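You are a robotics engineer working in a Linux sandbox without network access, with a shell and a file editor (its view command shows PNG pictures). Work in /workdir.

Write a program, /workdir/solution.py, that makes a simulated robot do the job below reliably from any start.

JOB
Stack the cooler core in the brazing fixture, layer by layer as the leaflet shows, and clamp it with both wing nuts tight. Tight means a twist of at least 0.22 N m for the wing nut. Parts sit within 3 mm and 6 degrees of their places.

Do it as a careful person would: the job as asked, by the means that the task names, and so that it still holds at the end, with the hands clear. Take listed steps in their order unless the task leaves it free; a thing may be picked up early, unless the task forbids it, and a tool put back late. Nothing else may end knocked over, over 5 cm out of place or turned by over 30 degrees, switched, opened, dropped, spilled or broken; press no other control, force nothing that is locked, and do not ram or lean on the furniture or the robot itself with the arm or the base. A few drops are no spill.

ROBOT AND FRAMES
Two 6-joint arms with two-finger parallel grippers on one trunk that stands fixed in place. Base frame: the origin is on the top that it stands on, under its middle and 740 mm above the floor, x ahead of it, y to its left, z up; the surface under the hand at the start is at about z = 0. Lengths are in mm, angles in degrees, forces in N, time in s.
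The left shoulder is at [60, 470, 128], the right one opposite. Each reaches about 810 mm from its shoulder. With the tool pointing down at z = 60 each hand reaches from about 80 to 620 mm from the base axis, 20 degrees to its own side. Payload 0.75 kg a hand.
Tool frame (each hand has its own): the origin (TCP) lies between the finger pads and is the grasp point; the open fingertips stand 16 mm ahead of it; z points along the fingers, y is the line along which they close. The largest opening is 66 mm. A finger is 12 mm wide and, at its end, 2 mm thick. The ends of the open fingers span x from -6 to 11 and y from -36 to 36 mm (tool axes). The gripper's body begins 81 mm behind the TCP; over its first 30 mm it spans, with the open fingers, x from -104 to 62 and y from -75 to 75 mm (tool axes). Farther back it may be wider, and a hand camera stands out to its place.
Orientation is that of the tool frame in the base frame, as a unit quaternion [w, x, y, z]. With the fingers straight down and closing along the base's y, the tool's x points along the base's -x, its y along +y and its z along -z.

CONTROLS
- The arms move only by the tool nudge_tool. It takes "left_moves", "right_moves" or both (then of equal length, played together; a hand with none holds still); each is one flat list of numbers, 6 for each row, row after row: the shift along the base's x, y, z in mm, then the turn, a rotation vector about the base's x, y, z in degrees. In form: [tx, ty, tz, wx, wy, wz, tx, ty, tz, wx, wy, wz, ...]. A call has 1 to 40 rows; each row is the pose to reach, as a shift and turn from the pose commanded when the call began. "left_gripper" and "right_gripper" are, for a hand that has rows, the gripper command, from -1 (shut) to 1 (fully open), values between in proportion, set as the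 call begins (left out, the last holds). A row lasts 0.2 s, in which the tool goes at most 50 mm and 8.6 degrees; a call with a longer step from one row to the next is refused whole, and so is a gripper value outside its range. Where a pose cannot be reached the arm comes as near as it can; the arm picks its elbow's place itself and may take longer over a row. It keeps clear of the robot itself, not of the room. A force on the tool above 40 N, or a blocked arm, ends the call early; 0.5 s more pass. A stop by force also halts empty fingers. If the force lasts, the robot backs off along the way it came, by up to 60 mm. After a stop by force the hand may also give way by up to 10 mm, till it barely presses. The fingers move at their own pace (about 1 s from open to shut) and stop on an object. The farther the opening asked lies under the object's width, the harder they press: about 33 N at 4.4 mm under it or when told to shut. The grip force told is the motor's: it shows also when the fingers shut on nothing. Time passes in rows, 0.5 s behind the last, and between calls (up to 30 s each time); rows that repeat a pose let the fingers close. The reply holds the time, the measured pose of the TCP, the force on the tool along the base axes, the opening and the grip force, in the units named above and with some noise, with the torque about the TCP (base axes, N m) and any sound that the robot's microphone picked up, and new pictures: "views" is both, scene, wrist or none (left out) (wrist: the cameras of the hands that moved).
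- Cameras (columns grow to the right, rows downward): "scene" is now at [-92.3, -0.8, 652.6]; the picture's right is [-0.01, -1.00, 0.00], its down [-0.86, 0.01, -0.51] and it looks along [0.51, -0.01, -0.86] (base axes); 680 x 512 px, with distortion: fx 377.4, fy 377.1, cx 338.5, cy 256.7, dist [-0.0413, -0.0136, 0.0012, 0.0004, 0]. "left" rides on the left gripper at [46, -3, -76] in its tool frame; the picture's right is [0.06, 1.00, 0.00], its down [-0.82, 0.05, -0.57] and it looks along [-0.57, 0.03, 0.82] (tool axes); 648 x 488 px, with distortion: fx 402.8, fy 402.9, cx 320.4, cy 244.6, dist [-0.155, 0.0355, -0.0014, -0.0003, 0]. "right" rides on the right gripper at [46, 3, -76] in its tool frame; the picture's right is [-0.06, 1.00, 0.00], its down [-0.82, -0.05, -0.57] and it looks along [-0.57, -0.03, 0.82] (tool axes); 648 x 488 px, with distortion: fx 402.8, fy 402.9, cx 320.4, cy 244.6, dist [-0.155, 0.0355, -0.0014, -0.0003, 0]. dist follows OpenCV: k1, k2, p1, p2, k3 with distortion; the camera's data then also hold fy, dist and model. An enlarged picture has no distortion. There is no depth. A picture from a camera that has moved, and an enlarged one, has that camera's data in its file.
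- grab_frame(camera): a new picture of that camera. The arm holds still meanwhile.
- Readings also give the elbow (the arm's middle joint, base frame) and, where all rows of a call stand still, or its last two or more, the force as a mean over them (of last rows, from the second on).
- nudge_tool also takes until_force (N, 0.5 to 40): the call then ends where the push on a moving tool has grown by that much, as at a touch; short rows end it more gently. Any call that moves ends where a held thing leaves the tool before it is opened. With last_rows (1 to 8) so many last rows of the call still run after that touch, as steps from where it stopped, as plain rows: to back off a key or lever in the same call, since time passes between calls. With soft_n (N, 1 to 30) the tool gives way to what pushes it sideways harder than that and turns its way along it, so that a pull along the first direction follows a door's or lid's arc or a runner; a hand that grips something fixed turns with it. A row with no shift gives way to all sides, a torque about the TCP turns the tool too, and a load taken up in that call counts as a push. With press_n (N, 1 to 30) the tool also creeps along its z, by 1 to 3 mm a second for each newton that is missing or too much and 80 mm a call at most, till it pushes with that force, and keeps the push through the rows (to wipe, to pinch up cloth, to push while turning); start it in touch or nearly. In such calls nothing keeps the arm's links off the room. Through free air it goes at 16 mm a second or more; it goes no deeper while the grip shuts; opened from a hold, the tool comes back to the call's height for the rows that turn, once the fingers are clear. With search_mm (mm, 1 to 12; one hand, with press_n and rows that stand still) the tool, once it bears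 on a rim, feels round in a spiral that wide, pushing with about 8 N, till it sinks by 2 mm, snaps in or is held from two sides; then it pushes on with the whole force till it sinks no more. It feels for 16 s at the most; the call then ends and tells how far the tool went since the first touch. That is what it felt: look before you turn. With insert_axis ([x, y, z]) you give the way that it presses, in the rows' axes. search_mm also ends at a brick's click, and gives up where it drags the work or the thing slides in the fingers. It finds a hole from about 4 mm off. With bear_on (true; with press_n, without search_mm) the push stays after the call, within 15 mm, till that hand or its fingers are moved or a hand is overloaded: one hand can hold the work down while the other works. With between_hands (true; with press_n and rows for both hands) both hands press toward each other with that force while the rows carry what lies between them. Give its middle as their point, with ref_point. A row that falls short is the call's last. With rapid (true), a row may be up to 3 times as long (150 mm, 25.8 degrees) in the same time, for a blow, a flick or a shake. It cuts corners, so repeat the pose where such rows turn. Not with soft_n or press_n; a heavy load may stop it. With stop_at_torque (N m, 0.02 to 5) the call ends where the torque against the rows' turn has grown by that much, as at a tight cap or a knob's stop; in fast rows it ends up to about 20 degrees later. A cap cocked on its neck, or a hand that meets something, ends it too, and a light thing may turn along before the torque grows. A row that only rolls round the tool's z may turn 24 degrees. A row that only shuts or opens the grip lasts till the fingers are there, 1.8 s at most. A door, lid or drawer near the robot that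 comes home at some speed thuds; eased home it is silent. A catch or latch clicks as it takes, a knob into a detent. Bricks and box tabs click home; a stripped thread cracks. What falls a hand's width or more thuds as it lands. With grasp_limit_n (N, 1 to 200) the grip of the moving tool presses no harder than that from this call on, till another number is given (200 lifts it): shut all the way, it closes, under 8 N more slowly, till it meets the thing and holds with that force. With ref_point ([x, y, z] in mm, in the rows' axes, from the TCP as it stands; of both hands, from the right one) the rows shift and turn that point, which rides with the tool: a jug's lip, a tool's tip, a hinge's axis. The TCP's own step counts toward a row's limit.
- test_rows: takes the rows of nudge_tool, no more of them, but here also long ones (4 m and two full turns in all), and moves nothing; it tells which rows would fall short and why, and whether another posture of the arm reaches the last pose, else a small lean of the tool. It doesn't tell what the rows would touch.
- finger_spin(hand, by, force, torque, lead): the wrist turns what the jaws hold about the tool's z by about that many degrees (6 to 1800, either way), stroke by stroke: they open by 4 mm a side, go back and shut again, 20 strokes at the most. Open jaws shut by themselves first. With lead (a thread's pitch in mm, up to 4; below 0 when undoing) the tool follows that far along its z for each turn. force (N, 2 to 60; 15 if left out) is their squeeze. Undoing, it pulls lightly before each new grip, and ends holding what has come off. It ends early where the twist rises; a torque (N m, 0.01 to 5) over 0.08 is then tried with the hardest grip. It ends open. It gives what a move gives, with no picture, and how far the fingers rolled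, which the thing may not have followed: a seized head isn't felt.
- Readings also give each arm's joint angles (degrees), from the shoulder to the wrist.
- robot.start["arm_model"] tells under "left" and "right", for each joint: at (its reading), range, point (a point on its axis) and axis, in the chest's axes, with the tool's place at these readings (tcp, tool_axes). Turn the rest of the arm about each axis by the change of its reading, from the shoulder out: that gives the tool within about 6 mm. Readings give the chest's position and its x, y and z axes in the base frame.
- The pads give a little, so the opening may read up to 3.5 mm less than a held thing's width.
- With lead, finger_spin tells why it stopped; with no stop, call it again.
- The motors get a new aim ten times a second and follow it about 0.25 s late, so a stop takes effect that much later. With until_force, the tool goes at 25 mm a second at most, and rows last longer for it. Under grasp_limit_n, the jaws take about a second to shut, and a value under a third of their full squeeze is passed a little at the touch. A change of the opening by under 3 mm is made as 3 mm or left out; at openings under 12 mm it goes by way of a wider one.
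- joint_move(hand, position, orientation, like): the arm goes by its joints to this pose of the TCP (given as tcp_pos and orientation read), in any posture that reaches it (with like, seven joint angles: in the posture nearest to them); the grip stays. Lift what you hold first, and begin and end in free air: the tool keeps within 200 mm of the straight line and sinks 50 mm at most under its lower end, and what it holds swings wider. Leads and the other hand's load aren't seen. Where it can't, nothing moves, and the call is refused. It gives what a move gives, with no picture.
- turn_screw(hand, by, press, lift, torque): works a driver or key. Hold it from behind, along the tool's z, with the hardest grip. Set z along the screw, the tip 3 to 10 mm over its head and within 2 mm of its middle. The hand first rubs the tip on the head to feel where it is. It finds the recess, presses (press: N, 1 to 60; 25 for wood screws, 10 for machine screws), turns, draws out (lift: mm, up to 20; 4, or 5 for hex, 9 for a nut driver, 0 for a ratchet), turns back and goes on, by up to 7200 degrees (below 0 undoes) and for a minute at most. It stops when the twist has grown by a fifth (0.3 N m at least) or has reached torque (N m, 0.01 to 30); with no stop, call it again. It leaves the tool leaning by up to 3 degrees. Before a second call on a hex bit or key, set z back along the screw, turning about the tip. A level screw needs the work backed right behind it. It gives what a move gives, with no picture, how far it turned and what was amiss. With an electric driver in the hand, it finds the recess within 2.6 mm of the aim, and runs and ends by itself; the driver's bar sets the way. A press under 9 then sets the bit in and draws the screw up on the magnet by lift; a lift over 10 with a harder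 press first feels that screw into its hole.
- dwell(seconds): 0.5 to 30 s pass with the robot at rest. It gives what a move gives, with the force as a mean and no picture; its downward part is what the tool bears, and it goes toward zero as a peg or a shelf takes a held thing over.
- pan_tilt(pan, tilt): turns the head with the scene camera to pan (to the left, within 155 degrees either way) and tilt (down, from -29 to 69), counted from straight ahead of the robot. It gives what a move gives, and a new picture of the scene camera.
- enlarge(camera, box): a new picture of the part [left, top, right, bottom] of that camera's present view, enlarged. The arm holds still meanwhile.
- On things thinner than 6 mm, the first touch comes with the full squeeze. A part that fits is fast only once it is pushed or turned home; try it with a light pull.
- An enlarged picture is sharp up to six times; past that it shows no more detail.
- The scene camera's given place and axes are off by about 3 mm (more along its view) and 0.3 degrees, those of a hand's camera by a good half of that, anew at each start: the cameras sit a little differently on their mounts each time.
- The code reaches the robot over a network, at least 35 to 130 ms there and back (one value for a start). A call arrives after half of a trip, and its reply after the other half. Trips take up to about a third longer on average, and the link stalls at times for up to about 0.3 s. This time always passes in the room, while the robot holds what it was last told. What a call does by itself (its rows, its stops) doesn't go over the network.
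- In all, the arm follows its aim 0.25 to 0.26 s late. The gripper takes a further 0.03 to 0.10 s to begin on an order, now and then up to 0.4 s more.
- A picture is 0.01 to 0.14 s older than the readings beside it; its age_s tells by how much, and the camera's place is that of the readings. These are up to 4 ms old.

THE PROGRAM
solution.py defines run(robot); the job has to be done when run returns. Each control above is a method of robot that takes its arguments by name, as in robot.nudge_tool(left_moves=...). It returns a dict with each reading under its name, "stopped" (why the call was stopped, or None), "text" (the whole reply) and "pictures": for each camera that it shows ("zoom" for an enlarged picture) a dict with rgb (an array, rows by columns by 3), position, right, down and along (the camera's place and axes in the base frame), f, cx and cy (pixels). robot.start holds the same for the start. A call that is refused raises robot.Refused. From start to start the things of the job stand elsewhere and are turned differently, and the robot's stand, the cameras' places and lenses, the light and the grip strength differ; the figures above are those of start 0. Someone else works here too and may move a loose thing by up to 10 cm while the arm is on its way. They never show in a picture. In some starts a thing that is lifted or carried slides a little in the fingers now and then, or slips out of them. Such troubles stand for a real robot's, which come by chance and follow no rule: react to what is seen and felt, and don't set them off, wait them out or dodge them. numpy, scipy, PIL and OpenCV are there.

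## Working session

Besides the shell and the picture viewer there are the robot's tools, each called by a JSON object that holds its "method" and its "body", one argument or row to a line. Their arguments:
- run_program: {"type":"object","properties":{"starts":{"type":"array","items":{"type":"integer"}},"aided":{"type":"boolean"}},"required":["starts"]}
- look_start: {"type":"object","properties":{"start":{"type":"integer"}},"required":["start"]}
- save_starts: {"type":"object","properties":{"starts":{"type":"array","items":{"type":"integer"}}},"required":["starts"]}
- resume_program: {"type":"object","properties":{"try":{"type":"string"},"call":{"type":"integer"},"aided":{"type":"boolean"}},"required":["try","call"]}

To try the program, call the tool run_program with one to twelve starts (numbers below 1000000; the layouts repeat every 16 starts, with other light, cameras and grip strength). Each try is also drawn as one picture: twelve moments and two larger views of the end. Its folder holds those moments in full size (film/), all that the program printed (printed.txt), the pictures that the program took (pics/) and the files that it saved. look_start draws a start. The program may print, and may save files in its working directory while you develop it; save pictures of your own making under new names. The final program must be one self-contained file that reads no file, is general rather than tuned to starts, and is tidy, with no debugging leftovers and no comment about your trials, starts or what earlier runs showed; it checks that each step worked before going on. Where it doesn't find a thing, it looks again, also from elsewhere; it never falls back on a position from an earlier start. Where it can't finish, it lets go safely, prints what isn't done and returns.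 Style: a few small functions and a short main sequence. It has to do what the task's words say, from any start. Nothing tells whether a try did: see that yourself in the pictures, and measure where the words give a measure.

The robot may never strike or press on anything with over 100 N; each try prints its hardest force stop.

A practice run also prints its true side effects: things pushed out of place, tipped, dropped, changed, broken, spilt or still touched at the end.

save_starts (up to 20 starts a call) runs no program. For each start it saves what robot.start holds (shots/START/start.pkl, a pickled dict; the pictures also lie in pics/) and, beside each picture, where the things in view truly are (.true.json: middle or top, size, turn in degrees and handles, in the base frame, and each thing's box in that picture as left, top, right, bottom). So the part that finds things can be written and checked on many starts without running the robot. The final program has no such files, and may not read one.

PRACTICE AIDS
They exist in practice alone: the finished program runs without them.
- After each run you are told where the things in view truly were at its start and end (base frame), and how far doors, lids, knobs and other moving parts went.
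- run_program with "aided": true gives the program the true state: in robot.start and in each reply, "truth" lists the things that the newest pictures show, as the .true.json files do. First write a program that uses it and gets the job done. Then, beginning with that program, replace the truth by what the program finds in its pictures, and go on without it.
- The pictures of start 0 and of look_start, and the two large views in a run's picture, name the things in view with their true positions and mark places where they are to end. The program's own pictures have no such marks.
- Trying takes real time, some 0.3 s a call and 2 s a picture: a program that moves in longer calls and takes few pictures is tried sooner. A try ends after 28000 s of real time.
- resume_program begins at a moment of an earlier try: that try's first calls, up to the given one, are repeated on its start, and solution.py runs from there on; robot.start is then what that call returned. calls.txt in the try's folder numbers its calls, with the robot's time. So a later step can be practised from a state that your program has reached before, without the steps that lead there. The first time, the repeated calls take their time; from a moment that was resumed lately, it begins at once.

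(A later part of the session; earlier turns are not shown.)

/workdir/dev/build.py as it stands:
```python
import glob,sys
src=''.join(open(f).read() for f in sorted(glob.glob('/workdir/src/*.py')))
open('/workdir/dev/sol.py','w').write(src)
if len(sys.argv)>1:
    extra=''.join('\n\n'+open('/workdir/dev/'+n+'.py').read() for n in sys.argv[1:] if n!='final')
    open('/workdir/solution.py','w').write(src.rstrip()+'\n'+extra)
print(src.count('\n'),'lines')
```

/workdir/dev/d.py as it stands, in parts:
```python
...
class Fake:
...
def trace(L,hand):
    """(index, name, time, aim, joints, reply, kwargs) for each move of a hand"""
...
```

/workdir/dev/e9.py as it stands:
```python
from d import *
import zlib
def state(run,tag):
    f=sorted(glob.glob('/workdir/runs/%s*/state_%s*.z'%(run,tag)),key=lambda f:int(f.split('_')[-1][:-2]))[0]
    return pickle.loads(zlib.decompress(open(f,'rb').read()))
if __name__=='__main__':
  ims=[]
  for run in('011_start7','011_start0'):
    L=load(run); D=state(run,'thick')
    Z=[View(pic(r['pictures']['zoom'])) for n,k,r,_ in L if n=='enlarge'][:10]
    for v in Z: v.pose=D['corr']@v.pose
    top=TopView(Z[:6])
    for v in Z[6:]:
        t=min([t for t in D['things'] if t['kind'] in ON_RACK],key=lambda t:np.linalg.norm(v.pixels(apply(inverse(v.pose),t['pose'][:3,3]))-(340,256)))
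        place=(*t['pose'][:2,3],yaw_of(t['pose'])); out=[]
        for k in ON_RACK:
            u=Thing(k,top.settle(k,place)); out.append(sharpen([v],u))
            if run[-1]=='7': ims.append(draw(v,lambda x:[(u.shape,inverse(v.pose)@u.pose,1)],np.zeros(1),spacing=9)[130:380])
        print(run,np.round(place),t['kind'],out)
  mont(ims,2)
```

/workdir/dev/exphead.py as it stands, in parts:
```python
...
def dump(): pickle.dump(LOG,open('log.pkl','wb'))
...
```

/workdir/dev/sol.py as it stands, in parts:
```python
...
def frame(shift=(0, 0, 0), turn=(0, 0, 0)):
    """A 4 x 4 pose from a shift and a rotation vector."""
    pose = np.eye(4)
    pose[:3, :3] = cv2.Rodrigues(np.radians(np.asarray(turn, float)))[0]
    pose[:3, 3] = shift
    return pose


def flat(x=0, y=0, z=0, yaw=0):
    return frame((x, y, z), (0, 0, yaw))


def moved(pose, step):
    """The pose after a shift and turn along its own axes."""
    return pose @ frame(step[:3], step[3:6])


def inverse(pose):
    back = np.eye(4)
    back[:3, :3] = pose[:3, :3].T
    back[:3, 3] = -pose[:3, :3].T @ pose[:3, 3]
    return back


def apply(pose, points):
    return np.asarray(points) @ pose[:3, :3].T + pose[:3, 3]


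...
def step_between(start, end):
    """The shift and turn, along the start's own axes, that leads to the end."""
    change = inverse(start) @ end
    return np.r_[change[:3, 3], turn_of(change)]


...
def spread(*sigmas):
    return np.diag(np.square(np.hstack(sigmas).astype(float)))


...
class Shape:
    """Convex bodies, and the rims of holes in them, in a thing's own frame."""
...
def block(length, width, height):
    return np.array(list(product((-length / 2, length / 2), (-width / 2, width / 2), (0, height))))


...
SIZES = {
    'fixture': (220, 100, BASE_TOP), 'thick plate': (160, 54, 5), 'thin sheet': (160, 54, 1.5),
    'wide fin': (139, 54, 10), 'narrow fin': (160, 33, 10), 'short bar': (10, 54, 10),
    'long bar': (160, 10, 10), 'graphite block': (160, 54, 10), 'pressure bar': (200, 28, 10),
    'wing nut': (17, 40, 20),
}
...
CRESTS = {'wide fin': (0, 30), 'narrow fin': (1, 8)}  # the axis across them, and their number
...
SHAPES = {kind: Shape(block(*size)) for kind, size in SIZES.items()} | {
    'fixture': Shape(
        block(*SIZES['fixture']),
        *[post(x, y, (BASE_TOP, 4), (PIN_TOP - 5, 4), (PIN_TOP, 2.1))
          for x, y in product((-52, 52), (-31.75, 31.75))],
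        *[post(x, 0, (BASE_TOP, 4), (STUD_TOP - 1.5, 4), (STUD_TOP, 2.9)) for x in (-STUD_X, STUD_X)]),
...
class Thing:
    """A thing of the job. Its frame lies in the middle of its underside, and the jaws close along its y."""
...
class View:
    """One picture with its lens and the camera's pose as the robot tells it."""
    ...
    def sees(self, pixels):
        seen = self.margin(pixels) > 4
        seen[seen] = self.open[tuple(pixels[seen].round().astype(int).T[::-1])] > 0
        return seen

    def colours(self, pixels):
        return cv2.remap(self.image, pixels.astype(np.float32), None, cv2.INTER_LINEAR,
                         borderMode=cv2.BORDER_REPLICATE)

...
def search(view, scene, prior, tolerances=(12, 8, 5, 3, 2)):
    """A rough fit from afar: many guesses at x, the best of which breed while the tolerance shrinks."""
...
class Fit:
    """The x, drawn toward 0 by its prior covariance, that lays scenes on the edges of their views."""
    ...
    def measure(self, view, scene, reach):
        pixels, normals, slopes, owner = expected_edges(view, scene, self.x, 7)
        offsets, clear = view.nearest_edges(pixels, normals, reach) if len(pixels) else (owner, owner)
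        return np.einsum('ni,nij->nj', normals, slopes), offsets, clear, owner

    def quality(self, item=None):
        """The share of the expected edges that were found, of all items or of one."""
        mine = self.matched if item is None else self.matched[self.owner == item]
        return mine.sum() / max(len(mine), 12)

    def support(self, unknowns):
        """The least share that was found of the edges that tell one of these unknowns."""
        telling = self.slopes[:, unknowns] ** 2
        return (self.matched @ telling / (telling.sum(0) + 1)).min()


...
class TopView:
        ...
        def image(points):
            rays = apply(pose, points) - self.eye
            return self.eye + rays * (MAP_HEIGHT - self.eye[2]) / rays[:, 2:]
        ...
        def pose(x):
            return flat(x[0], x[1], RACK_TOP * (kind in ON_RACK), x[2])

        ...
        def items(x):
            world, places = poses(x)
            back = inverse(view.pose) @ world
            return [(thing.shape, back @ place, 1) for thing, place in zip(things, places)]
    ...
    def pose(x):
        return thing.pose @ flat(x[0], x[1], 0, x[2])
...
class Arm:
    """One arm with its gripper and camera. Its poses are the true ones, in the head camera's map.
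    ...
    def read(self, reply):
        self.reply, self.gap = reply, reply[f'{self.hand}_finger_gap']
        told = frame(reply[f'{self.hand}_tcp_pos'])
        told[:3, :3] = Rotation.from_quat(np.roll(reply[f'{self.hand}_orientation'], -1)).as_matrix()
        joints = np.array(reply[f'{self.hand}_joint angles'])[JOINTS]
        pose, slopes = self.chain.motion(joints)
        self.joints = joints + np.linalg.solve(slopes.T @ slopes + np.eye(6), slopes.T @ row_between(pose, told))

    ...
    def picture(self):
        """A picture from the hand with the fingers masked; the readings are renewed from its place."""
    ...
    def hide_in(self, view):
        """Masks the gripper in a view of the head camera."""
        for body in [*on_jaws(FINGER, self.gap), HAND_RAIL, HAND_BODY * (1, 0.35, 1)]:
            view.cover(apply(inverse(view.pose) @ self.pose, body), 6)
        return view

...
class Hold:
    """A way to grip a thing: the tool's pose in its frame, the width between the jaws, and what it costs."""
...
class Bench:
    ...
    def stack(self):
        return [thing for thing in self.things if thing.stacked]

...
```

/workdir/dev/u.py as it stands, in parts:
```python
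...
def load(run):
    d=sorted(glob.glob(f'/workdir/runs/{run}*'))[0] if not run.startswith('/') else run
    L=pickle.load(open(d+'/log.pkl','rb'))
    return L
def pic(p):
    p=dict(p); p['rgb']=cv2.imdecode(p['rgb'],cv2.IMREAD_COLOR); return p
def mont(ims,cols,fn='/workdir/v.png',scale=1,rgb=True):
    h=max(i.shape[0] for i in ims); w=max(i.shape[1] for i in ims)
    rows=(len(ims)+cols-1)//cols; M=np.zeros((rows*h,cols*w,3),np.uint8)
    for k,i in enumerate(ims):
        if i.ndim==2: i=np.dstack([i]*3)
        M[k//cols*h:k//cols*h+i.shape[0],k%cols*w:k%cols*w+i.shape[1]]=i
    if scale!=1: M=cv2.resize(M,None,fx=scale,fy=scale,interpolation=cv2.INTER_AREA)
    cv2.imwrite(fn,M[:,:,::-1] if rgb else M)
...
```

```bash
cd /workdir/dev; cat > mkfins.py <<'E'
from d import *
from e9 import state
import re
out=[]
for run in('016_start7','028_start32','028_start33','028_start34','028_start35','028_start37'):
    L=load(run); D=state(run,'end'); F=[t for t in D['things'] if t['kind']=='fixture'][0]['pose']; arms={}
    for h,d in zip(('left','right'),D['arms']):
        a=arms[h]=Arm(Fake(L),h); a.errors=d['errors']
    level={}
    for line in open(glob.glob('/workdir/runs/%s/trace.txt'%run)[0]):
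        m=re.match(r' take (\w+) (\w+ \w+) \[(.*?)\] yaw (\S+) hold \[(.*?)\] lean (\d+)',line)
        if m: hand,kind=m[1],m[2]; P=flat(*map(float,m[3].split()),float(m[4])); lean=int(m[6]); off=float(m[5].split()[0]); a=arms[hand]
        m=re.match(r'  fit (\d+) @(\d+) (\w+)/(\w+) (\w+ fin)',line)
        if not m: continue
        i=int(m[2])
        for n,k,r,_ in L[i:0:-1]:
            if 'left_tcp_pos' in r and n not in('grab_frame','enlarge'): a.read(r); break
        class R:
            def grab_frame(s,camera): return {'pictures':{camera:pic(L[i][2]['pictures'][camera])}}
        a.robot=R()
        if m[4]=='hand': v=a.picture()
        else: v=View(pic(L[i][2]['pictures']['zoom'])); v.pose=D['corr']@v.pose; a.hide_in(v)
        base=min((a.pose@inverse(Hold(kind,off,s*lean).pose) for s in(1,-1)),key=lambda p:-p[2,2])
        if m[3]=='look_at': base=P
        if m[3]=='in_place':
            z=(17,40)[level.get(kind,0)] if kind=='wide fin' else 28.5; level[kind]=1; base=F@flat(0,0,z)
        v.image=v.image.astype(np.float16)
        out.append((run,int(m[1]),m[3],kind,v,base))
pickle.dump(out,open('fins.pkl','wb')); print(len(out))
E
python3 build.py; python3 mkfins.py; ls -la fins.pkl
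```

```text
1450 lines
156
-rw-r--r-- 1 agent agent 358888826 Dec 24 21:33 fins.pkl
```

```bash
cd /workdir/dev; cat > e21.py <<'E'
from d import *
def crest_match(view, kind, pose, doubt):
    axis, count = CRESTS[kind]
    size, order = SIZES[kind], [axis, 1 - axis, 2]
    cell = size[axis] / (count + 0.5) / 12
    comb = np.zeros((12 * count - 11, round(size[1 - axis] / cell)), np.float32)
    comb[::12] = 1
    across, along = ((np.arange(length + 80) - (length + 79) / 2) * cell for length in comb.shape)
    points = np.stack(np.broadcast_arrays(across[:, None], along, size[2]), -1)[..., order]
    pixels = view.pixels(apply(inverse(view.pose) @ pose, points))
    tone, seen = np.log(view.colours(pixels).mean(2) + 25), view.sees(pixels)
    stripes = cv2.dilate(tone - (np.roll(tone, 6, 0) + np.roll(tone, -6, 0)) / 2, np.ones((2, 1))) * seen
    usual = np.maximum(cv2.dilate(cv2.blur(cv2.dilate(stripes, np.ones((13, 1))), (15, 25)), np.ones((25, 25))), 0.1)
    merit = cv2.matchTemplate(np.float32((np.clip(stripes / usual, 0, 1) - 0.35) * seen), comb, cv2.TM_CCORR)
    merit /= 0.65 * max((seen[40:-40, 40:-40] * comb).sum(), comb.sum() / 4)
    shifts = (np.moveaxis(np.indices(merit.shape), 0, -1).reshape(-1, 2)[:, order[:2]] - 40) * cell
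    merit = merit.ravel() - 0.002 * (shifts ** 2 / np.diag(doubt)[:2]).sum(1)
    return merit.max(), pose @ flat(*shifts[merit.argmax()])

def match(view, fin, doubt):
    sigmas = np.sqrt(np.diag(doubt))[[2, 4, 5]]
    def tried(x):
        z, pitch, yaw = x * sigmas
        merit, pose = crest_match(view, fin.kind, fin.pose @ frame((0, 0, z), (0, pitch, yaw)), doubt)
        return merit - 0.01 * x @ x, pose
    x = np.zeros(3); best = tried(x)
    for step in (1.5, 1, 0.5, 0.25, 0.25, 0.12):
        for change in np.vstack([np.eye(3)[::-1], -np.eye(3)[::-1]]) * step:
            new = tried(x + change)
            if new[0] > best[0]: x, best = x + change, new
    fin.pose = best[1]
    return best[0]
PRI={'look_at':spread(4,4,1,.3,.3,3),'check_grip':spread(3,.5,2,.7,2,.5),'check_aim':spread(3,1.5,.3,.3,1,.3),'in_place':spread(2,2,1,1,1,1.5)}
if __name__=='__main__':
  S=pickle.load(open('fins.pkl','rb')); rng=np.random.default_rng(0); t0=time.time(); n=0
  for run,k,who,kind,v,base in S:
    if who!=sys.argv[1]: continue
    v.image=v.image.astype(np.float32); res=[]
    for rep in range(2):
        t=Thing(kind,base@flat(*(rng.uniform(-1,1,3)*np.sqrt(np.diag(PRI[who]))[:3]*(1.3,1,.5)),rng.uniform(-1,1)*np.sqrt(PRI[who][5,5]))); q=match(v,t,PRI[who]); n+=1
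        res.append('%.2f '%q+' '.join('%4.1f'%x for x in step_between(base,t.pose)[[0,1,2,4,5]]))
    print(run[-2:],k,kind[0],'|'.join(res)); v.image=None
  print((time.time()-t0)/n)
E
python3 e21.py look_at > a.txt & python3 e21.py in_place > b.txt; wait; cat a.txt b.txt
```

```text
t7 39 w 0.85 -0.1  1.2  0.2 -0.1 -0.3|0.84 -0.2  1.0  0.4 -0.0 -0.1
t7 40 w 0.86 -0.3  0.8  0.4 -0.1  0.0|0.84 -0.1  0.8  0.2 -0.0 -0.1
t7 68 n 0.77  0.9  1.0  0.1  0.0  0.3|0.82  0.2  0.9  0.5  0.0  0.5
t7 94 w 0.82 -0.3 -0.9  0.5  0.0 -1.2|0.84 -0.0 -0.7  0.1 -0.0 -1.1
32 41 w 0.85  0.7 -0.6 -0.2 -0.0 -1.1|0.82  0.5 -0.7  0.1  0.0 -1.2
32 69 n 0.71  0.1  0.8  0.6  0.1 -0.6|0.72  0.5  0.8  0.2  0.0 -0.4
32 95 w 0.85  0.2  0.4  0.0 -0.1 -0.1|0.79  0.1  0.3  0.1 -0.0  0.2
33 37 w 0.85  0.6 -0.3  0.4 -0.0 -0.1|0.87  0.9 -0.5 -0.0 -0.1  0.1
33 65 n 0.82 -0.2  0.1 -0.2  0.0  0.0|0.82 -0.1  0.1  0.0  0.1 -0.0
33 66 n 0.83 -0.3  0.1 -0.1  0.0 -0.1|0.81 -0.7  0.1  0.2  0.1  0.1
33 67 n 0.79 -0.2  0.3  0.0  0.1 -0.1|0.82 -0.6  0.3  0.3  0.0 -0.0
34 37 w 0.84  1.7  0.3  0.0  0.1  0.2|0.85  1.8  0.3 -0.3  0.0  0.1
34 46 w 0.89  1.3 -0.8 -0.2  0.0  0.0|0.86  1.3 -1.0 -0.5  0.1 -0.1
34 55 w 0.85  1.0  0.3 -0.3  0.0  0.3|0.85  1.3  0.3 -0.5  0.0 -0.2
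34 64 w 0.85  1.5 -0.8 -0.5 -0.0  0.1|0.82  1.4 -0.4 -0.0  0.0 -0.3
35 36 w 0.86  0.7  0.2 -0.3  0.0  0.4|0.87  0.5  0.2 -0.2  0.1 -0.1
35 62 n 0.78  0.6  0.6  0.6  0.0  0.3|0.73  1.3  0.8  0.4  0.1  0.6
35 71 n 0.73  1.0  0.7  0.8  0.0  0.7|0.75  0.9  0.4  0.8  0.0  0.5
35 80 n 0.79  8.5  0.5  0.2  0.0  0.8|0.79  8.2  0.2  0.1  0.0  1.1
35 81 n 0.81  7.6  0.4  0.5  0.0  0.9|0.77  7.8  0.3  0.7  0.0  1.1
35 90 n 0.79  7.8 -0.1  0.6  0.0 -0.9|0.77  8.4  0.0  0.3  0.1 -0.8
35 91 n 0.76  7.8 -0.3  0.6  0.0 -0.8|0.81  7.5 -0.1  0.9  0.0 -0.8
37 41 w 0.86  0.6 -0.5  0.1 -0.1  0.4|0.84  0.7 -0.5 -0.1 -0.1  0.3
37 71 n 0.68  0.3  0.2  0.6 -0.1  0.2|0.69  0.3 -0.0  0.7 -0.0  0.5
37 80 n 0.65 -6.8 -0.3  1.2  0.0 -0.7|0.69 -7.1 -0.4  1.3  0.0 -0.6
37 81 n 0.66 -6.7 -0.5  0.8  0.0 -0.7|0.64 -7.0 -0.8  1.2  0.0 -0.3
37 90 n 0.68  6.5 -0.6  1.1 -0.1  0.4|0.71  6.5 -0.4  1.1 -0.1  0.1
37 91 n 0.72  6.2 -0.5  1.3 -0.0  0.5|0.68  6.6 -0.4  0.7 -0.0  0.1
0.7740438878536224
32 45 w 0.79  1.1  0.6 -0.6 -0.5 -0.5|0.80  1.2  0.5 -0.1 -0.7 -0.4
32 73 n 0.84 -0.1  5.0  0.2  1.2  0.8|0.84  0.0  5.0  0.3 -1.5 -1.0
32 99 w 0.81  1.1  0.5 -0.6 -0.4 -0.2|0.78  1.3  0.0  0.1 -1.0 -0.1
33 43 w 0.70  1.4 -0.1  1.7  0.0 -0.1|0.72  1.3  0.2  1.3  0.1 -0.1
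33 71 n 0.86  0.1  5.1 -0.1 -1.2 -0.6|0.87  0.3  4.8  0.4 -0.9 -0.4
35 40 w 0.81  1.1  0.4 -0.4 -0.1 -0.1|0.81  1.3  0.4 -0.4 -0.7 -0.0
37 49 w 0.67  1.3 -0.2  1.4  0.0  0.3|0.65  1.2  0.1  1.1  0.4  0.5
37 95 n 0.89  0.0  5.1 -0.1  0.7  0.5|0.90 -0.2  5.3 -0.4  0.2  0.2
0.8000518381595612
```

```bash
cd /workdir/dev; python3 e21.py check_grip > a.txt & python3 e21.py check_aim > b.txt; wait; python3 - <<'E'
a=[l.rstrip() for l in open('a.txt')][:-1]; b=[l.rstrip()+' HEAD' for l in open('b.txt')][:-1]
L=sorted(a+b,key=lambda l:(l.split()[0],int(l.split()[1])))
for l in L:
    if l[:2] in('35','37','34','32') and not(l[:2]=='34' and int(l.split()[1])>53) and not (l[:2]=='35' and int(l.split()[1])>78): print(l)
E
```

```text
32 42 w 0.76 -0.3 -0.0 -1.0 -0.7  0.2|0.79 -0.3 -0.1 -0.6 -0.5  0.3
32 43 w 0.79 -0.3 -0.1 -0.4  0.0  0.2|0.80 -0.4  0.0 -0.5 -0.5  0.3
32 44 w 0.73 -0.8 -0.2 -0.1 -1.0 -0.2|0.72 -0.7 -0.5 -0.1 -1.0 -0.0 HEAD
32 70 n 0.55 -2.7 -0.2  1.3  0.0  0.2|0.55 -2.4  0.1  1.9  0.5 -0.0
32 71 n 0.53 -5.4  0.0  1.2  0.8 -0.0|0.57 -7.5  0.3  2.6  1.2 -0.3
32 72 n 0.80 -1.2  0.5 -0.1  0.2  0.2|0.80 -1.4  0.4  0.0  0.5  0.2 HEAD
32 96 w 0.76 -0.2 -0.1 -1.2 -0.2 -0.1|0.75 -0.1 -0.0 -1.3 -0.3 -0.3
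32 97 w 0.78 -0.1 -0.1 -1.1 -0.0 -0.1|0.78  0.0 -0.3 -1.5 -0.2 -0.2
32 98 w 0.73 -0.5 -0.9 -0.2 -1.0 -0.0|0.73 -0.2 -1.5  0.1 -1.9 -0.2 HEAD
34 38 w 0.73  0.7 -0.0 -1.3 -0.7  0.3|0.74  0.1 -0.3 -0.5 -0.0  0.3
34 39 w 0.74  0.6  0.1 -1.2 -0.5  0.1|0.74  0.5 -0.3 -1.2 -0.3  0.1
34 40 w 0.77  0.8 -4.4 -0.0 -0.2  0.1|0.78  1.0 -4.3  0.1 -1.0 -0.2 HEAD
34 41 w 0.76  0.9 -0.3 -2.0 -1.0  0.4|0.77  0.9  0.1 -1.8 -0.7  0.1
34 42 w 0.75  0.6 -0.7  0.1  0.0 -0.1|0.78  0.7 -0.9  0.2  0.2 -0.2 HEAD
34 43 w 0.75  0.2 -0.0 -0.5 -0.2  0.1|0.78  0.7  0.3 -1.5 -0.7  0.0
34 44 w 0.77  1.1 -0.2  0.1  0.0  0.0|0.77  1.2 -0.4  0.2 -0.4 -0.1 HEAD
34 47 w 0.75  0.1  0.1 -0.9  0.5  0.0|0.65 -0.9  0.1  1.2  2.0  0.0
34 48 w 0.76  0.4  0.2 -1.4  0.0  0.0|0.79  0.4  0.2 -1.3  0.0  0.0
34 49 w 0.82  1.3 -4.4  0.1  0.1  0.2|0.81  1.3 -4.4  0.0  0.1  0.2 HEAD
34 50 w 0.66 -0.9 -0.1  1.2  2.0  0.4|0.74  0.2  0.0 -1.1  0.5 -0.1
34 51 w 0.81  1.0 -0.4  0.1 -0.7 -0.0|0.78  0.8 -0.9  0.1  0.2 -0.1 HEAD
34 52 w 0.73  0.6  0.1 -1.7  0.0 -0.0|0.73  0.2  0.2 -1.1  0.3  0.0
34 53 w 0.77  0.8 -4.5 -0.2  0.6  0.4|0.76  0.9 -3.6 -0.1 -0.0  0.1 HEAD
35 37 w 0.81  0.1  0.1  0.6 -0.0  0.2|0.77  0.1  0.1  0.6 -0.0  0.2
35 38 w 0.80  0.2 -0.1  0.3 -0.2  0.3|0.79  0.5 -0.2 -0.2 -0.7  0.0
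35 39 w 0.79  0.1 -0.9  0.1 -1.0 -0.0|0.76 -0.2 -0.5  0.0  0.0  0.0 HEAD
35 63 n 0.59  1.0 -0.1  0.9  1.0 -0.5|0.57  0.8  0.1  1.4  1.3 -0.3
35 64 n 0.63 -1.1 -0.0  0.8  1.5 -0.5|0.60 -0.7 -0.2  0.2  1.3 -0.3
35 65 n 0.82 -0.7 -0.6 -0.1  0.1 -0.4|0.82 -0.5 -0.6 -0.0  0.1 -0.3 HEAD
35 66 n 0.67 -0.4  0.1  1.4  1.0 -0.6|0.64  2.7 -0.2 -0.5  1.2 -0.2
35 67 n 0.81 -0.6 -0.4  0.1  0.9  0.2|0.82 -0.6 -0.5 -0.1  0.4 -0.2 HEAD
35 68 n 0.63  3.2  0.1  0.9  1.5 -0.4|0.65  0.7 -0.1  0.4 -0.0 -0.3
35 69 n 0.83 -0.7 -0.2 -0.0 -0.5 -0.1|0.83 -0.6 -0.6  0.1 -0.1  0.1 HEAD
35 72 n 0.56 -0.7 -0.1  0.5  0.8 -0.4|0.59 -4.7  0.2  1.4  1.0 -0.5
35 73 n 0.61 -2.2 -0.1  0.1  1.3 -0.4|0.61 -2.5  0.1  1.0  1.5 -0.6
35 74 n 0.82 -1.6 -0.1 -0.1  0.8  0.2|0.81 -1.4 -0.4  0.1  1.0  0.3 HEAD
35 75 n 0.57 -3.0  0.1  0.9  2.0 -0.5|0.61 -5.3  0.2  1.2  1.5 -0.6
35 76 n 0.85 -1.5 -0.2  0.1  0.3 -0.2|0.84 -1.4 -0.4  0.1  0.7  0.2 HEAD
35 77 n 0.59 -1.1 -0.0  0.0  1.3 -0.4|0.62 -2.4 -0.1  0.3  1.2 -0.3
35 78 n 0.82 -1.5  0.0 -0.1 -0.0 -0.1|0.81 -1.3 -0.1  0.1  0.0 -0.1 HEAD
37 42 w 0.77  0.4 -0.3 -0.6 -0.2  0.0|0.78  0.2 -0.0 -0.3 -0.0 -0.1
37 43 w 0.80  0.4 -0.3 -0.6 -0.2  0.2|0.77  0.2 -0.1 -0.3  0.0 -0.1
37 44 w 0.81 -0.2 -0.9  0.1  0.2  0.1|0.81 -0.3 -5.0 -0.1  0.1  0.1 HEAD
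37 45 w 0.77  0.4 -0.1 -0.7  0.0  0.2|0.79  0.8 -0.5 -1.4 -0.7  0.1
37 46 w 0.74  0.1 -0.9  0.0 -0.2 -0.2|0.73 -0.1 -1.0 -0.1  0.5  0.2 HEAD
37 47 w 0.78  0.4 -0.3 -0.6 -0.2 -0.3|0.79  0.4 -0.1 -0.6 -0.3 -0.2
37 48 w 0.80  0.1 -0.8  0.1  0.1 -0.2|0.76  0.0 -0.5 -0.1  0.2 -0.0 HEAD
37 72 n 0.66  0.4 -0.3 -0.4  1.0  0.2|0.63  0.9 -0.4  0.6  2.0  0.2
37 73 n 0.62  0.5 -0.2  0.0  1.5  0.1|0.61  0.7 -0.1 -0.1  1.5  0.1
37 74 n 0.82 -0.4 -1.8  0.1 -0.0 -0.0|0.82 -0.2 -1.8 -0.1  0.5  0.3 HEAD
37 75 n 0.60  1.0 -0.2 -0.1  1.7  0.1|0.61  0.0 -0.2  0.2  1.5  0.1
37 76 n 0.84 -0.3 -0.8 -0.1 -0.0  0.1|0.84 -0.6 -1.0  0.1  0.2  0.1 HEAD
37 77 n 0.61  0.2 -0.2 -0.1  1.3  0.2|0.63 -0.0 -0.3 -0.2  1.2  0.1
37 78 n 0.82 -0.4 -1.0 -0.2  0.0  0.0|0.82 -0.5 -1.1  0.0  0.0 -0.1 HEAD
37 82 n 0.65  0.1 -0.3  1.8  1.0  0.6|0.60  1.2 -0.2  1.2  1.0  0.5
37 83 n 0.57  2.3 -0.2  0.2  1.0  0.6|0.57 -0.5 -0.4  1.8  0.8  0.4
37 84 n 0.81 -1.2  0.6 -0.1 -0.5  0.2|0.80 -1.2  0.5 -0.1 -0.5  0.3 HEAD
37 85 n 0.58  0.7 -0.2  0.5  0.0  0.4|0.60  1.1 -0.4  1.2  0.7  0.6
37 86 n 0.80 -1.1  0.6 -0.0 -0.6  0.3|0.79 -1.1  0.5  0.0 -0.6  0.2 HEAD
37 87 n 0.61  1.1 -0.3  2.5  0.2  0.5|0.56  2.9 -0.2  1.1  0.2  0.5
37 88 n 0.69 -0.8 -1.5 -0.0  0.1 -0.1|0.69 -1.1 -1.5  0.0 -0.0 -0.2 HEAD
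37 92 n 0.67 -0.2 -0.3  0.4  1.8 -0.0|0.65  1.6 -0.2 -0.4  2.0 -0.1
37 93 n 0.62  0.4 -0.4 -0.2  1.5 -0.0|0.63  0.2 -0.2 -0.1  1.5 -0.1
37 94 n 0.83 -0.3 -1.7 -0.0  0.4 -0.1|0.83 -0.4 -1.9  0.1  0.4 -0.1 HEAD
```

```bash
cd /workdir/dev; python3 - <<'E'
from u import *
f=lambda r,n:cv2.imread('/workdir/runs/028_start%d/fit%03d.jpg'%(r,n))
mont([f(35,42),f(37,63),f(36,33),f(36,34)],2,rgb=False,scale=.8)
E
grep -h "look_at/hand" ../runs/028*/trace.txt | grep -v " fin " | sed 's/.*look_at.hand//' | sort -k4 | head -14
```

```text
 long bar q 0.07/105 s 0.03 x [-0.8 -7.5  0.   0.  -0.  -5.2]
 short bar q 0.24/87 s 0.24 x [ 0.5  0.1  0.1  0.  -0.  -0.7]
 short bar q 0.43/90 s 0.41 x [-0.5  0.2 -0.  -0.   0.   0.3]
 short bar q 0.44/90 s 0.40 x [-0.7  1.   0.   0.   0.   0.3]
 long bar q 0.45/153 s 0.02 x [  0.4 -22.    0.1   0.    0.    0.8]
 short bar q 0.50/57 s 0.50 x [ 0.4  0.6  0.  -0.   0.   0. ]
 short bar q 0.51/55 s 0.51 x [-0.3 -0.3 -0.   0.  -0.   0.5]
 short bar q 0.51/59 s 0.51 x [-0.6  1.2  0.  -0.  -0.  -0.5]
 short bar q 0.51/90 s 0.51 x [ 0.1 -0.  -0.1  0.   0.   0.3]
 long bar q 0.52/101 s 0.50 x [ 0.4  0.2  0.  -0.  -0.   0. ]
 short bar q 0.52/56 s 0.52 x [-0.5 -0.3  0.  -0.  -0.   0.8]
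 short bar q 0.52/95 s 0.53 x [ 0.5 -0.1  0.1 -0.  -0.   0.4]
 long bar q 0.53/103 s 0.50 x [-1.2 -0.  -0.1  0.   0.   0.1]
 short bar q 0.53/88 s 0.54 x [-0.8  0.7 -0.1  0.  -0.   0.4]
```

View /workdir/v.png

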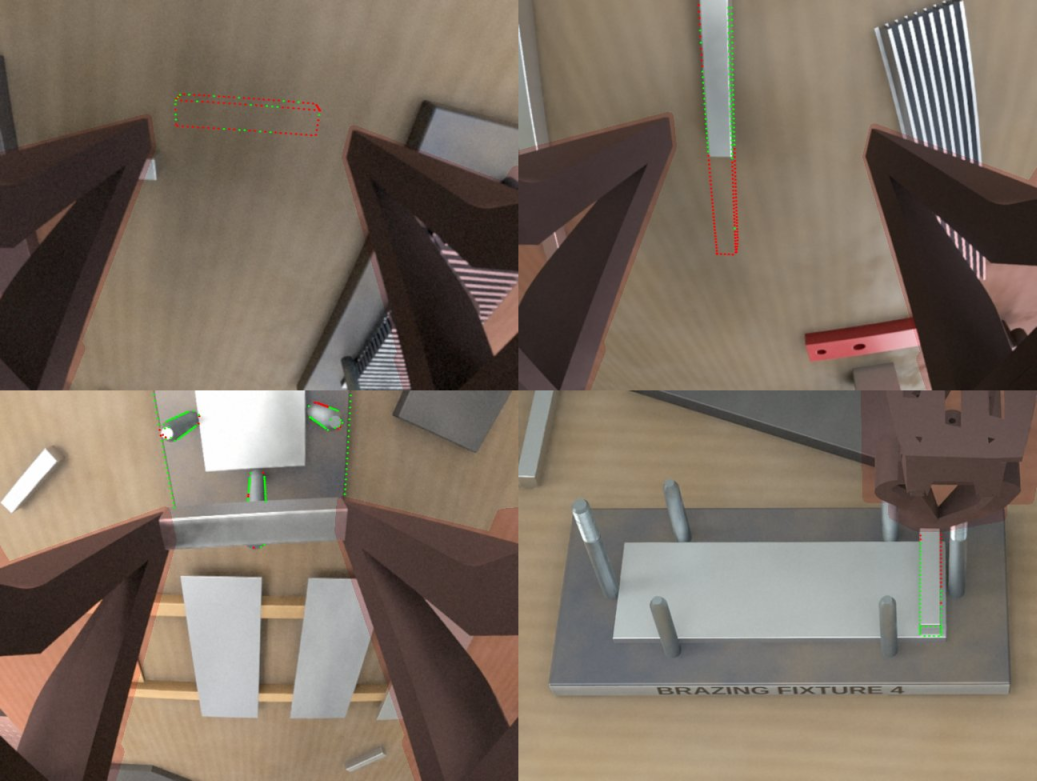

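```bash
cd /workdir/dev; rm fins.pkl; cat > cases.py <<'E'
from d import *
from e9 import state
import re
def cases(runs,want):
  for run in runs:
    L=load(run); D=state(run,'end'); F=[t for t in D['things'] if t['kind']=='fixture'][0]['pose']; arms={}
    for h,d in zip(('left','right'),D['arms']):
        a=arms[h]=Arm(Fake(L),h); a.errors=d['errors']
    for line in open(glob.glob('/workdir/runs/%s/trace.txt'%run)[0]):
        m=re.match(r' take (\w+) (\w+ \w+) \[(.*?)\] yaw (\S+) hold \[(.*?)\] lean (\d+)',line)
        if m: hand,kind=m[1],m[2]; P=flat(*map(float,m[3].split()),float(m[4])); lean=int(m[6]); off=float(m[5].split()[0]); a=arms[hand]; D['took']=1
        m=re.match(r'  fit (\d+) @(\d+) (\w+)/(\w+) (\w+ \w+) q (\S+)/',line)
        if not m or 'took' not in D or not want(m[3],m[5]): continue
        i=int(m[2])
        for n,k,r,_ in L[i:0:-1]:
            if 'left_tcp_pos' in r and n not in('grab_frame','enlarge'): a.read(r); break
        class R:
            def grab_frame(s,camera): return {'pictures':{camera:pic(L[i][2]['pictures'][camera])}}
        a.robot=R()
        if m[4]=='hand': v=a.picture()
        else: v=View(pic(L[i][2]['pictures']['zoom'])); v.pose=D['corr']@v.pose; a.hide_in(v)
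        base=min((a.pose@inverse(Hold(kind,off,s*lean).pose) for s in(1,-1)),key=lambda p:-p[2,2])
        if m[3]=='look_at': base=P
        yield run,int(m[1]),m[3],kind,v,base,float(m[6])
E
cat > e22.py <<'E'
from cases import *
def grain(v):
    t=v.image[::4]; d=np.linalg.norm(t[:,2:]-t[:,:-2],axis=2)/(t[:,1:-1].mean(2)+25)/2
    return np.median(d)
def ne(self, pixels, normals, reach):
        steps = np.arange(-reach - 1, reach + 1.01, 0.5)
        lines = pixels[:, None] + steps[:, None] * normals[:, None]
        aside = normals[:, None, ::-1] * (1, -1)
        profile = sum(self.colours(lines + offset * aside) for offset in (-2, 0, 2)) / 3
        slope = np.linalg.norm(profile[:, 2:] - profile[:, :-2], axis=2) / (profile.mean((1, 2))[:, None] + 25)
        before, at, after, steps = slope[:, :-2], slope[:, 1:-1], slope[:, 2:], steps[2:-2]
        merit = ((at >= before) & (at > after)) * np.minimum(at, 0.12) * np.exp(-1.4 * (steps / reach) ** 2)
        best = np.arange(len(pixels)), merit.argmax(1)
        before, at, after = before[best], at[best], after[best]
        fine = 0.25 * np.clip((before - after) / np.minimum(before - 2 * at + after, -1e-6), -1, 1)
        return steps[best[1]] + fine, np.clip((at - self.floor) / 0.04, 0, 1) * (merit[best] > 0)
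View.nearest_edges=ne
def q(v,kind,base,reaches,tol):
    back=inverse(v.pose); scene=lambda x:[(SHAPES[kind],back@moved(base,x),1)]; d=spread(4,4,1,.3,.3,3)
    f=Fit([(v,scene)],d,search(v,scene,d),reaches); sl,off,cl,_=f.measure(v,scene,reaches[-1]); f.matched=cl*(np.abs(off)<tol); f.slopes=sl
    return f
for run,k,who,kind,v,base,q0 in cases(sys.argv[1:],lambda w,k:w=='look_at' and 'fin' not in k):
    g=grain(v); v.floor=.012; a=q(v,kind,base,(5,3,2,2),1.2); v.floor=2*g; b=q(v,kind,base,(5,4,3.5,3.5),2.2)
    off=q(v,kind,base@flat(30,25),(5,4,3.5,3.5),2.2)
    if q0<.75 or b.quality()<.75 or off.quality()>.25: print(run[-2:],k,kind,'g %.3f old %.2f %.2f new %.2f %.2f'%(g,a.quality(),a.support([0,1]),b.quality(),b.support([0,1])),(b.x-a.x)[[0,1,2,5]].round(1),'absent %.2f %.2f'%(off.quality(),off.support([0,1])))
E
python3 e22.py 028_start32 028_start33 028_start36 > a.txt & python3 e22.py 028_start34 028_start35 028_start37 016_start7 > b.txt; wait; cat a.txt b.txt
```

```text
32 25 thick plate g 0.015 old 1.00 0.99 new 1.00 0.99 [-0. -0. -0.  0.] absent 0.86 0.90
32 31 short bar g 0.013 old 0.46 0.44 new 0.61 0.53 [ 0.5  0.4 -1.1 -0. ] absent 0.20 0.02
32 33 short bar g 0.013 old 0.43 0.40 new 0.59 0.50 [ 0.4  0.4 -1.  -0. ] absent 0.22 0.01
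32 35 short bar g 0.013 old 0.50 0.50 new 0.58 0.53 [ 0.   0.1 -0.3  0. ] absent 0.20 0.00
32 47 short bar g 0.012 old 0.61 0.48 new 0.63 0.61 [ 0.1  0.3 -0.5  0. ] absent 0.37 0.30
32 59 long bar g 0.013 old 0.14 0.05 new 0.01 0.00 [0.7 3.9 0.  3.5] absent 0.00 0.00
32 61 long bar g 0.013 old 0.85 0.79 new 0.91 0.86 [ 0.1 -0.  -0.1  0. ] absent 0.52 0.02
32 75 long bar g 0.012 old 0.52 0.50 new 0.71 0.66 [ 0.2  0.  -0.2  0. ] absent 0.53 0.00
32 81 thin sheet g 0.014 old 1.00 0.99 new 1.00 0.99 [-0. -0.  0.  0.] absent 0.73 0.37
32 87 short bar g 0.012 old 0.69 0.67 new 0.96 0.96 [ 0.1 -0.  -0.5 -0.1] absent 0.24 0.03
32 101 short bar g 0.017 old 0.51 0.51 new 0.58 0.54 [-0.  -0.1 -0.2 -0. ] absent 0.34 0.10
32 103 short bar g 0.015 old 0.52 0.52 new 0.67 0.45 [ 0.1 -0.9 -0.2  0.1] absent 0.36 0.34
32 105 short bar g 0.015 old 0.51 0.51 new 0.91 0.89 [ 0.1 -0.2 -0.5 -0.1] absent 0.40 0.17
32 107 short bar g 0.015 old 0.50 0.50 new 0.57 0.54 [-0.  -0.  -0.1  0. ] absent 0.46 0.46
32 109 short bar g 0.011 old 0.51 0.53 new 0.78 0.78 [ 0.3  0.4 -0.9  0. ] absent 0.21 0.01
32 115 thick plate g 0.014 old 1.00 0.99 new 1.00 0.99 [ 0.  0. -0. -0.] absent 0.76 0.15
32 121 graphite block g 0.014 old 1.00 0.99 new 1.00 0.99 [-0. -0. -0. -0.] absent 0.68 0.00
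32 127 pressure bar g 0.012 old 0.86 0.80 new 1.00 0.98 [ 0.5  0.1 -0.7 -0.1] absent 0.34 0.00
33 25 thick plate g 0.011 old 1.00 0.99 new 1.00 0.99 [ 0.  0. -0. -0.] absent 0.88 0.91
33 31 short bar g 0.011 old 0.86 0.72 new 0.93 0.92 [ 0.1  0.  -0.3  0.1] absent 0.50 0.47
33 53 thin sheet g 0.011 old 1.00 0.99 new 1.00 0.99 [ 0. -0.  0.  0.] absent 0.72 0.22
33 59 long bar g 0.010 old 0.53 0.50 new 0.80 0.73 [ 0.3  0.  -0.3  0. ] absent 0.62 0.00
33 73 long bar g 0.008 old 0.84 0.80 new 1.00 0.92 [ 0.5  0.1 -0.5  0. ] absent 0.77 0.03
33 81 thin sheet g 0.011 old 1.00 0.99 new 1.00 0.99 [-0. -0.  0.  0.] absent 0.68 0.00
36 24 thick plate g 0.017 old 1.00 0.99 new 1.00 0.99 [ 0.1  0.  -0.1 -0. ] absent 0.68 0.01
36 30 short bar g 0.017 old 0.89 0.67 new 0.97 0.90 [ 0.2  0.1 -0.5 -0. ] absent 0.26 0.26
36 36 short bar g 0.012 old 0.55 0.57 new 0.81 0.81 [ 0.3 -0.4 -0.9 -0. ] absent 0.20 0.02
36 41 short bar g 0.013 old 0.54 0.54 new 0.81 0.78 [ 0.2 -0.6 -0.7 -0.1] absent 0.20 0.00
36 46 short bar g 0.012 old 0.57 0.59 new 0.80 0.78 [ 0.2 -0.5 -0.9  0. ] absent 0.20 0.00
34 25 thick plate g 0.010 old 1.00 0.99 new 1.00 0.99 [ 0.1  0.  -0.1 -0. ] absent 0.86 0.75
34 31 short bar g 0.009 old 0.66 0.60 new 0.86 0.75 [ 0.1  0.  -0.4 -0.1] absent 0.26 0.09
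35 24 thick plate g 0.009 old 1.00 0.99 new 1.00 0.99 [ 0. -0. -0.  0.] absent 0.74 0.54
35 30 short bar g 0.007 old 0.64 0.52 new 0.76 0.75 [ 0.1  0.1 -0.5  0. ] absent 0.23 0.06
35 42 short bar g 0.020 old 0.23 0.21 new 0.02 0.01 [ 0.2 -0.  -0.  -0.5] absent 0.01 0.01
35 44 short bar g 0.019 old 0.57 0.49 new 0.76 0.75 [ 0.1 -0.5 -0.7  0.1] absent 0.21 0.00
35 50 thin sheet g 0.009 old 1.00 0.99 new 1.00 0.99 [ 0. -0. -0.  0.] absent 0.68 0.00
35 56 long bar g 0.020 old 0.71 0.64 new 0.87 0.81 [ 0.4  0.1 -0.3  0. ] absent 0.70 0.00
37 25 thick plate g 0.010 old 0.92 0.87 new 1.00 0.99 [ 0.1  0.  -0.2 -0.1] absent 0.31 0.15
37 33 short bar g 0.009 old 0.63 0.58 new 0.80 0.79 [ 0.2  0.2 -0.9  0.1] absent 0.26 0.12
37 51 short bar g 0.009 old 0.60 0.57 new 0.85 0.84 [-0.  -0.  -0.1 -0.1] absent 0.19 0.02
37 57 thin sheet g 0.008 old 1.00 0.99 new 1.00 0.99 [-0. -0. -0.  0.] absent 0.80 0.53
37 63 long bar g 0.011 old 0.45 0.02 new 0.48 0.02 [ 0.   0.  -0.4  0. ] absent 0.20 0.23
37 65 long bar g 0.010 old 0.83 0.77 new 0.98 0.92 [ 0.3  0.1 -0.3 -0. ] absent 0.55 0.00
37 97 long bar g 0.011 old 0.74 0.67 new 0.89 0.85 [ 0.4  0.1 -0.3 -0. ] absent 0.69 0.00
t7 24 thick plate g 0.010 old 1.00 0.99 new 1.00 0.99 [-0. -0. -0. -0.] absent 0.73 0.19
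t7 27 thick plate g 0.010 old 1.00 0.99 new 1.00 0.99 [ 0.   0.  -0.1 -0. ] absent 0.30 0.27
t7 33 short bar g 0.007 old 0.69 0.68 new 0.91 0.89 [ 0.1  0.1 -0.4  0.4] absent 0.33 0.09
t7 50 short bar g 0.009 old 0.72 0.62 new 0.77 0.77 [ 0.2  0.1 -0.4 -0.1] absent 0.22 0.03
t7 56 thin sheet g 0.010 old 1.00 0.99 new 1.00 0.99 [-0.  0.  0.  0.] absent 0.80 0.53
t7 62 long bar g 0.011 old 0.70 0.63 new 0.89 0.83 [ 0.5  0.1 -0.5  0.1] absent 0.62 0.00
t7 76 long bar g 0.008 old 0.54 0.52 new 0.78 0.72 [ 0.3  0.  -0.3  0. ] absent 0.50 0.09
t7 82 thin sheet g 0.010 old 1.00 0.99 new 1.00 0.99 [-0. -0.  0.  0.] absent 0.75 0.04
t7 88 short bar g 0.010 old 0.71 0.68 new 0.84 0.82 [ 0.  -0.  -0.3 -0.1] absent 0.24 0.03
t7 102 short bar g 0.008 old 0.72 0.71 new 0.99 0.99 [ 0.1 -0.2 -0.5  0.2] absent 0.23 0.06
t7 104 short bar g 0.007 old 0.57 0.59 new 0.88 0.88 [ 0.2 -0.2 -0.6  0. ] absent 0.29 0.06
t7 110 thick plate g 0.010 old 1.00 0.99 new 1.00 0.99 [-0. -0. -0.  0.] absent 0.69 0.01
t7 122 pressure bar g 0.009 old 1.00 0.98 new 0.99 0.98 [ 0.1 -0.  -0.1 -0. ] absent 0.35 0.05
```

```bash
cd /workdir/dev; cat > e23.py <<'E'
from cases import *
exec(open('e22.py').read().split('for run,k')[0].split('\n',1)[1])
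import collections
R=collections.defaultdict(list)
for run,k,who,kind,v,base,q0 in cases(sys.argv[1:],lambda w,k:w in('look_at','check_grip') and 'bar' in k):
    v.floor=2*grain(v)
    if q0<.3: continue
    for c in(0,.15,.3,.45):
        SHAPES[kind]=Shape(block(*(np.array(SIZES[kind])-2*c))+(0,0,c))
        b=q(v,kind,base,(5,3,3),1.8); R[who,kind,c].append((b.quality(),b.x[2]))
for k,v in sorted(R.items()): v=np.array(v); print(k,len(v),'q mean %.2f min %.2f z %.2f +- %.2f'%(v[:,0].mean(),v[:,0].min(),v[:,1].mean(),v[:,1].std()))
E
python3 e23.py 028_start32 028_start33 028_start36 > a.txt & python3 e23.py 028_start34 028_start35  016_start7 > b.txt; wait; paste a.txt b.txt | cut -c1-200
```

```text
('check_grip', 'long bar', 0) 10 q mean 0.93 min 0.79 z -0.33 +- 0.41	('check_grip', 'long bar', 0) 6 q mean 0.96 min 0.91 z -0.15 +- 0.24
('check_grip', 'long bar', 0.15) 10 q mean 0.96 min 0.87 z -0.46 +- 0.28	('check_grip', 'long bar', 0.15) 6 q mean 0.97 min 0.91 z -0.13 +- 0.58
('check_grip', 'long bar', 0.3) 10 q mean 0.98 min 0.93 z 0.31 +- 0.47	('check_grip', 'long bar', 0.3) 6 q mean 0.96 min 0.92 z 0.30 +- 0.26
('check_grip', 'long bar', 0.45) 10 q mean 0.97 min 0.90 z -0.33 +- 0.26	('check_grip', 'long bar', 0.45) 6 q mean 0.93 min 0.88 z 0.10 +- 0.37
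('check_grip', 'short bar', 0) 22 q mean 0.87 min 0.63 z -0.45 +- 0.31	('check_grip', 'pressure bar', 0) 3 q mean 0.97 min 0.96 z 0.42 +- 0.02
('check_grip', 'short bar', 0.15) 22 q mean 0.96 min 0.86 z -0.25 +- 0.28	('check_grip', 'pressure bar', 0.15) 3 q mean 0.98 min 0.97 z 1.32 +- 0.01
('check_grip', 'short bar', 0.3) 22 q mean 0.95 min 0.88 z 0.29 +- 0.22	('check_grip', 'pressure bar', 0.3) 3 q mean 1.00 min 0.99 z 2.20 +- 0.00
('check_grip', 'short bar', 0.45) 22 q mean 0.77 min 0.66 z 0.32 +- 0.22	('check_grip', 'pressure bar', 0.45) 3 q mean 1.00 min 0.99 z 3.04 +- 0.03
('look_at', 'long bar', 0) 4 q mean 0.77 min 0.57 z -0.28 +- 0.22	('check_grip', 'short bar', 0) 14 q mean 0.89 min 0.76 z -0.44 +- 0.15
('look_at', 'long bar', 0.15) 4 q mean 0.96 min 0.90 z -0.25 +- 0.33	('check_grip', 'short bar', 0.15) 14 q mean 0.95 min 0.89 z -0.18 +- 0.33
('look_at', 'long bar', 0.3) 4 q mean 1.00 min 0.98 z -0.05 +- 0.34	('check_grip', 'short bar', 0.3) 14 q mean 0.93 min 0.87 z 0.37 +- 0.25
('look_at', 'long bar', 0.45) 4 q mean 0.92 min 0.73 z 0.40 +- 0.03	('check_grip', 'short bar', 0.45) 14 q mean 0.70 min 0.28 z 0.13 +- 0.24
('look_at', 'pressure bar', 0) 1 q mean 0.99 min 0.99 z -0.90 +- 0.00	('look_at', 'long bar', 0) 3 q mean 0.77 min 0.67 z -0.33 +- 0.11
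('look_at', 'pressure bar', 0.15) 1 q mean 1.00 min 1.00 z -0.70 +- 0.00	('look_at', 'long bar', 0.15) 3 q mean 0.98 min 0.97 z -0.42 +- 0.10
('look_at', 'pressure bar', 0.3) 1 q mean 1.00 min 1.00 z -0.07 +- 0.00	('look_at', 'long bar', 0.3) 3 q mean 1.00 min 1.00 z -0.08 +- 0.22
('look_at', 'pressure bar', 0.45) 1 q mean 1.00 min 1.00 z 0.95 +- 0.00	('look_at', 'long bar', 0.45) 3 q mean 1.00 min 1.00 z 0.59 +- 0.05
('look_at', 'short bar', 0) 16 q mean 0.63 min 0.43 z -0.35 +- 0.25	('look_at', 'pressure bar', 0) 1 q mean 0.95 min 0.95 z -0.41 +- 0.00
('look_at', 'short bar', 0.15) 16 q mean 0.87 min 0.75 z -0.47 +- 0.30	('look_at', 'pressure bar', 0.15) 1 q mean 0.98 min 0.98 z 0.47 +- 0.00
('look_at', 'short bar', 0.3) 16 q mean 0.88 min 0.77 z -0.05 +- 0.29	('look_at', 'pressure bar', 0.3) 1 q mean 0.99 min 0.99 z 0.79 +- 0.00
('look_at', 'short bar', 0.45) 16 q mean 0.84 min 0.65 z 0.36 +- 0.29	('look_at', 'pressure bar', 0.45) 1 q mean 0.96 min 0.96 z 1.59 +- 0.00
	('look_at', 'short bar', 0) 8 q mean 0.78 min 0.63 z -0.58 +- 0.18
	('look_at', 'short bar', 0.15) 8 q mean 0.85 min 0.75 z -0.33 +- 0.23
	('look_at', 'short bar', 0.3) 8 q mean 0.82 min 0.49 z 0.29 +- 0.21
	('look_at', 'short bar', 0.45) 8 q mean 0.76 min 0.61 z 0.43 +- 0.37
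```

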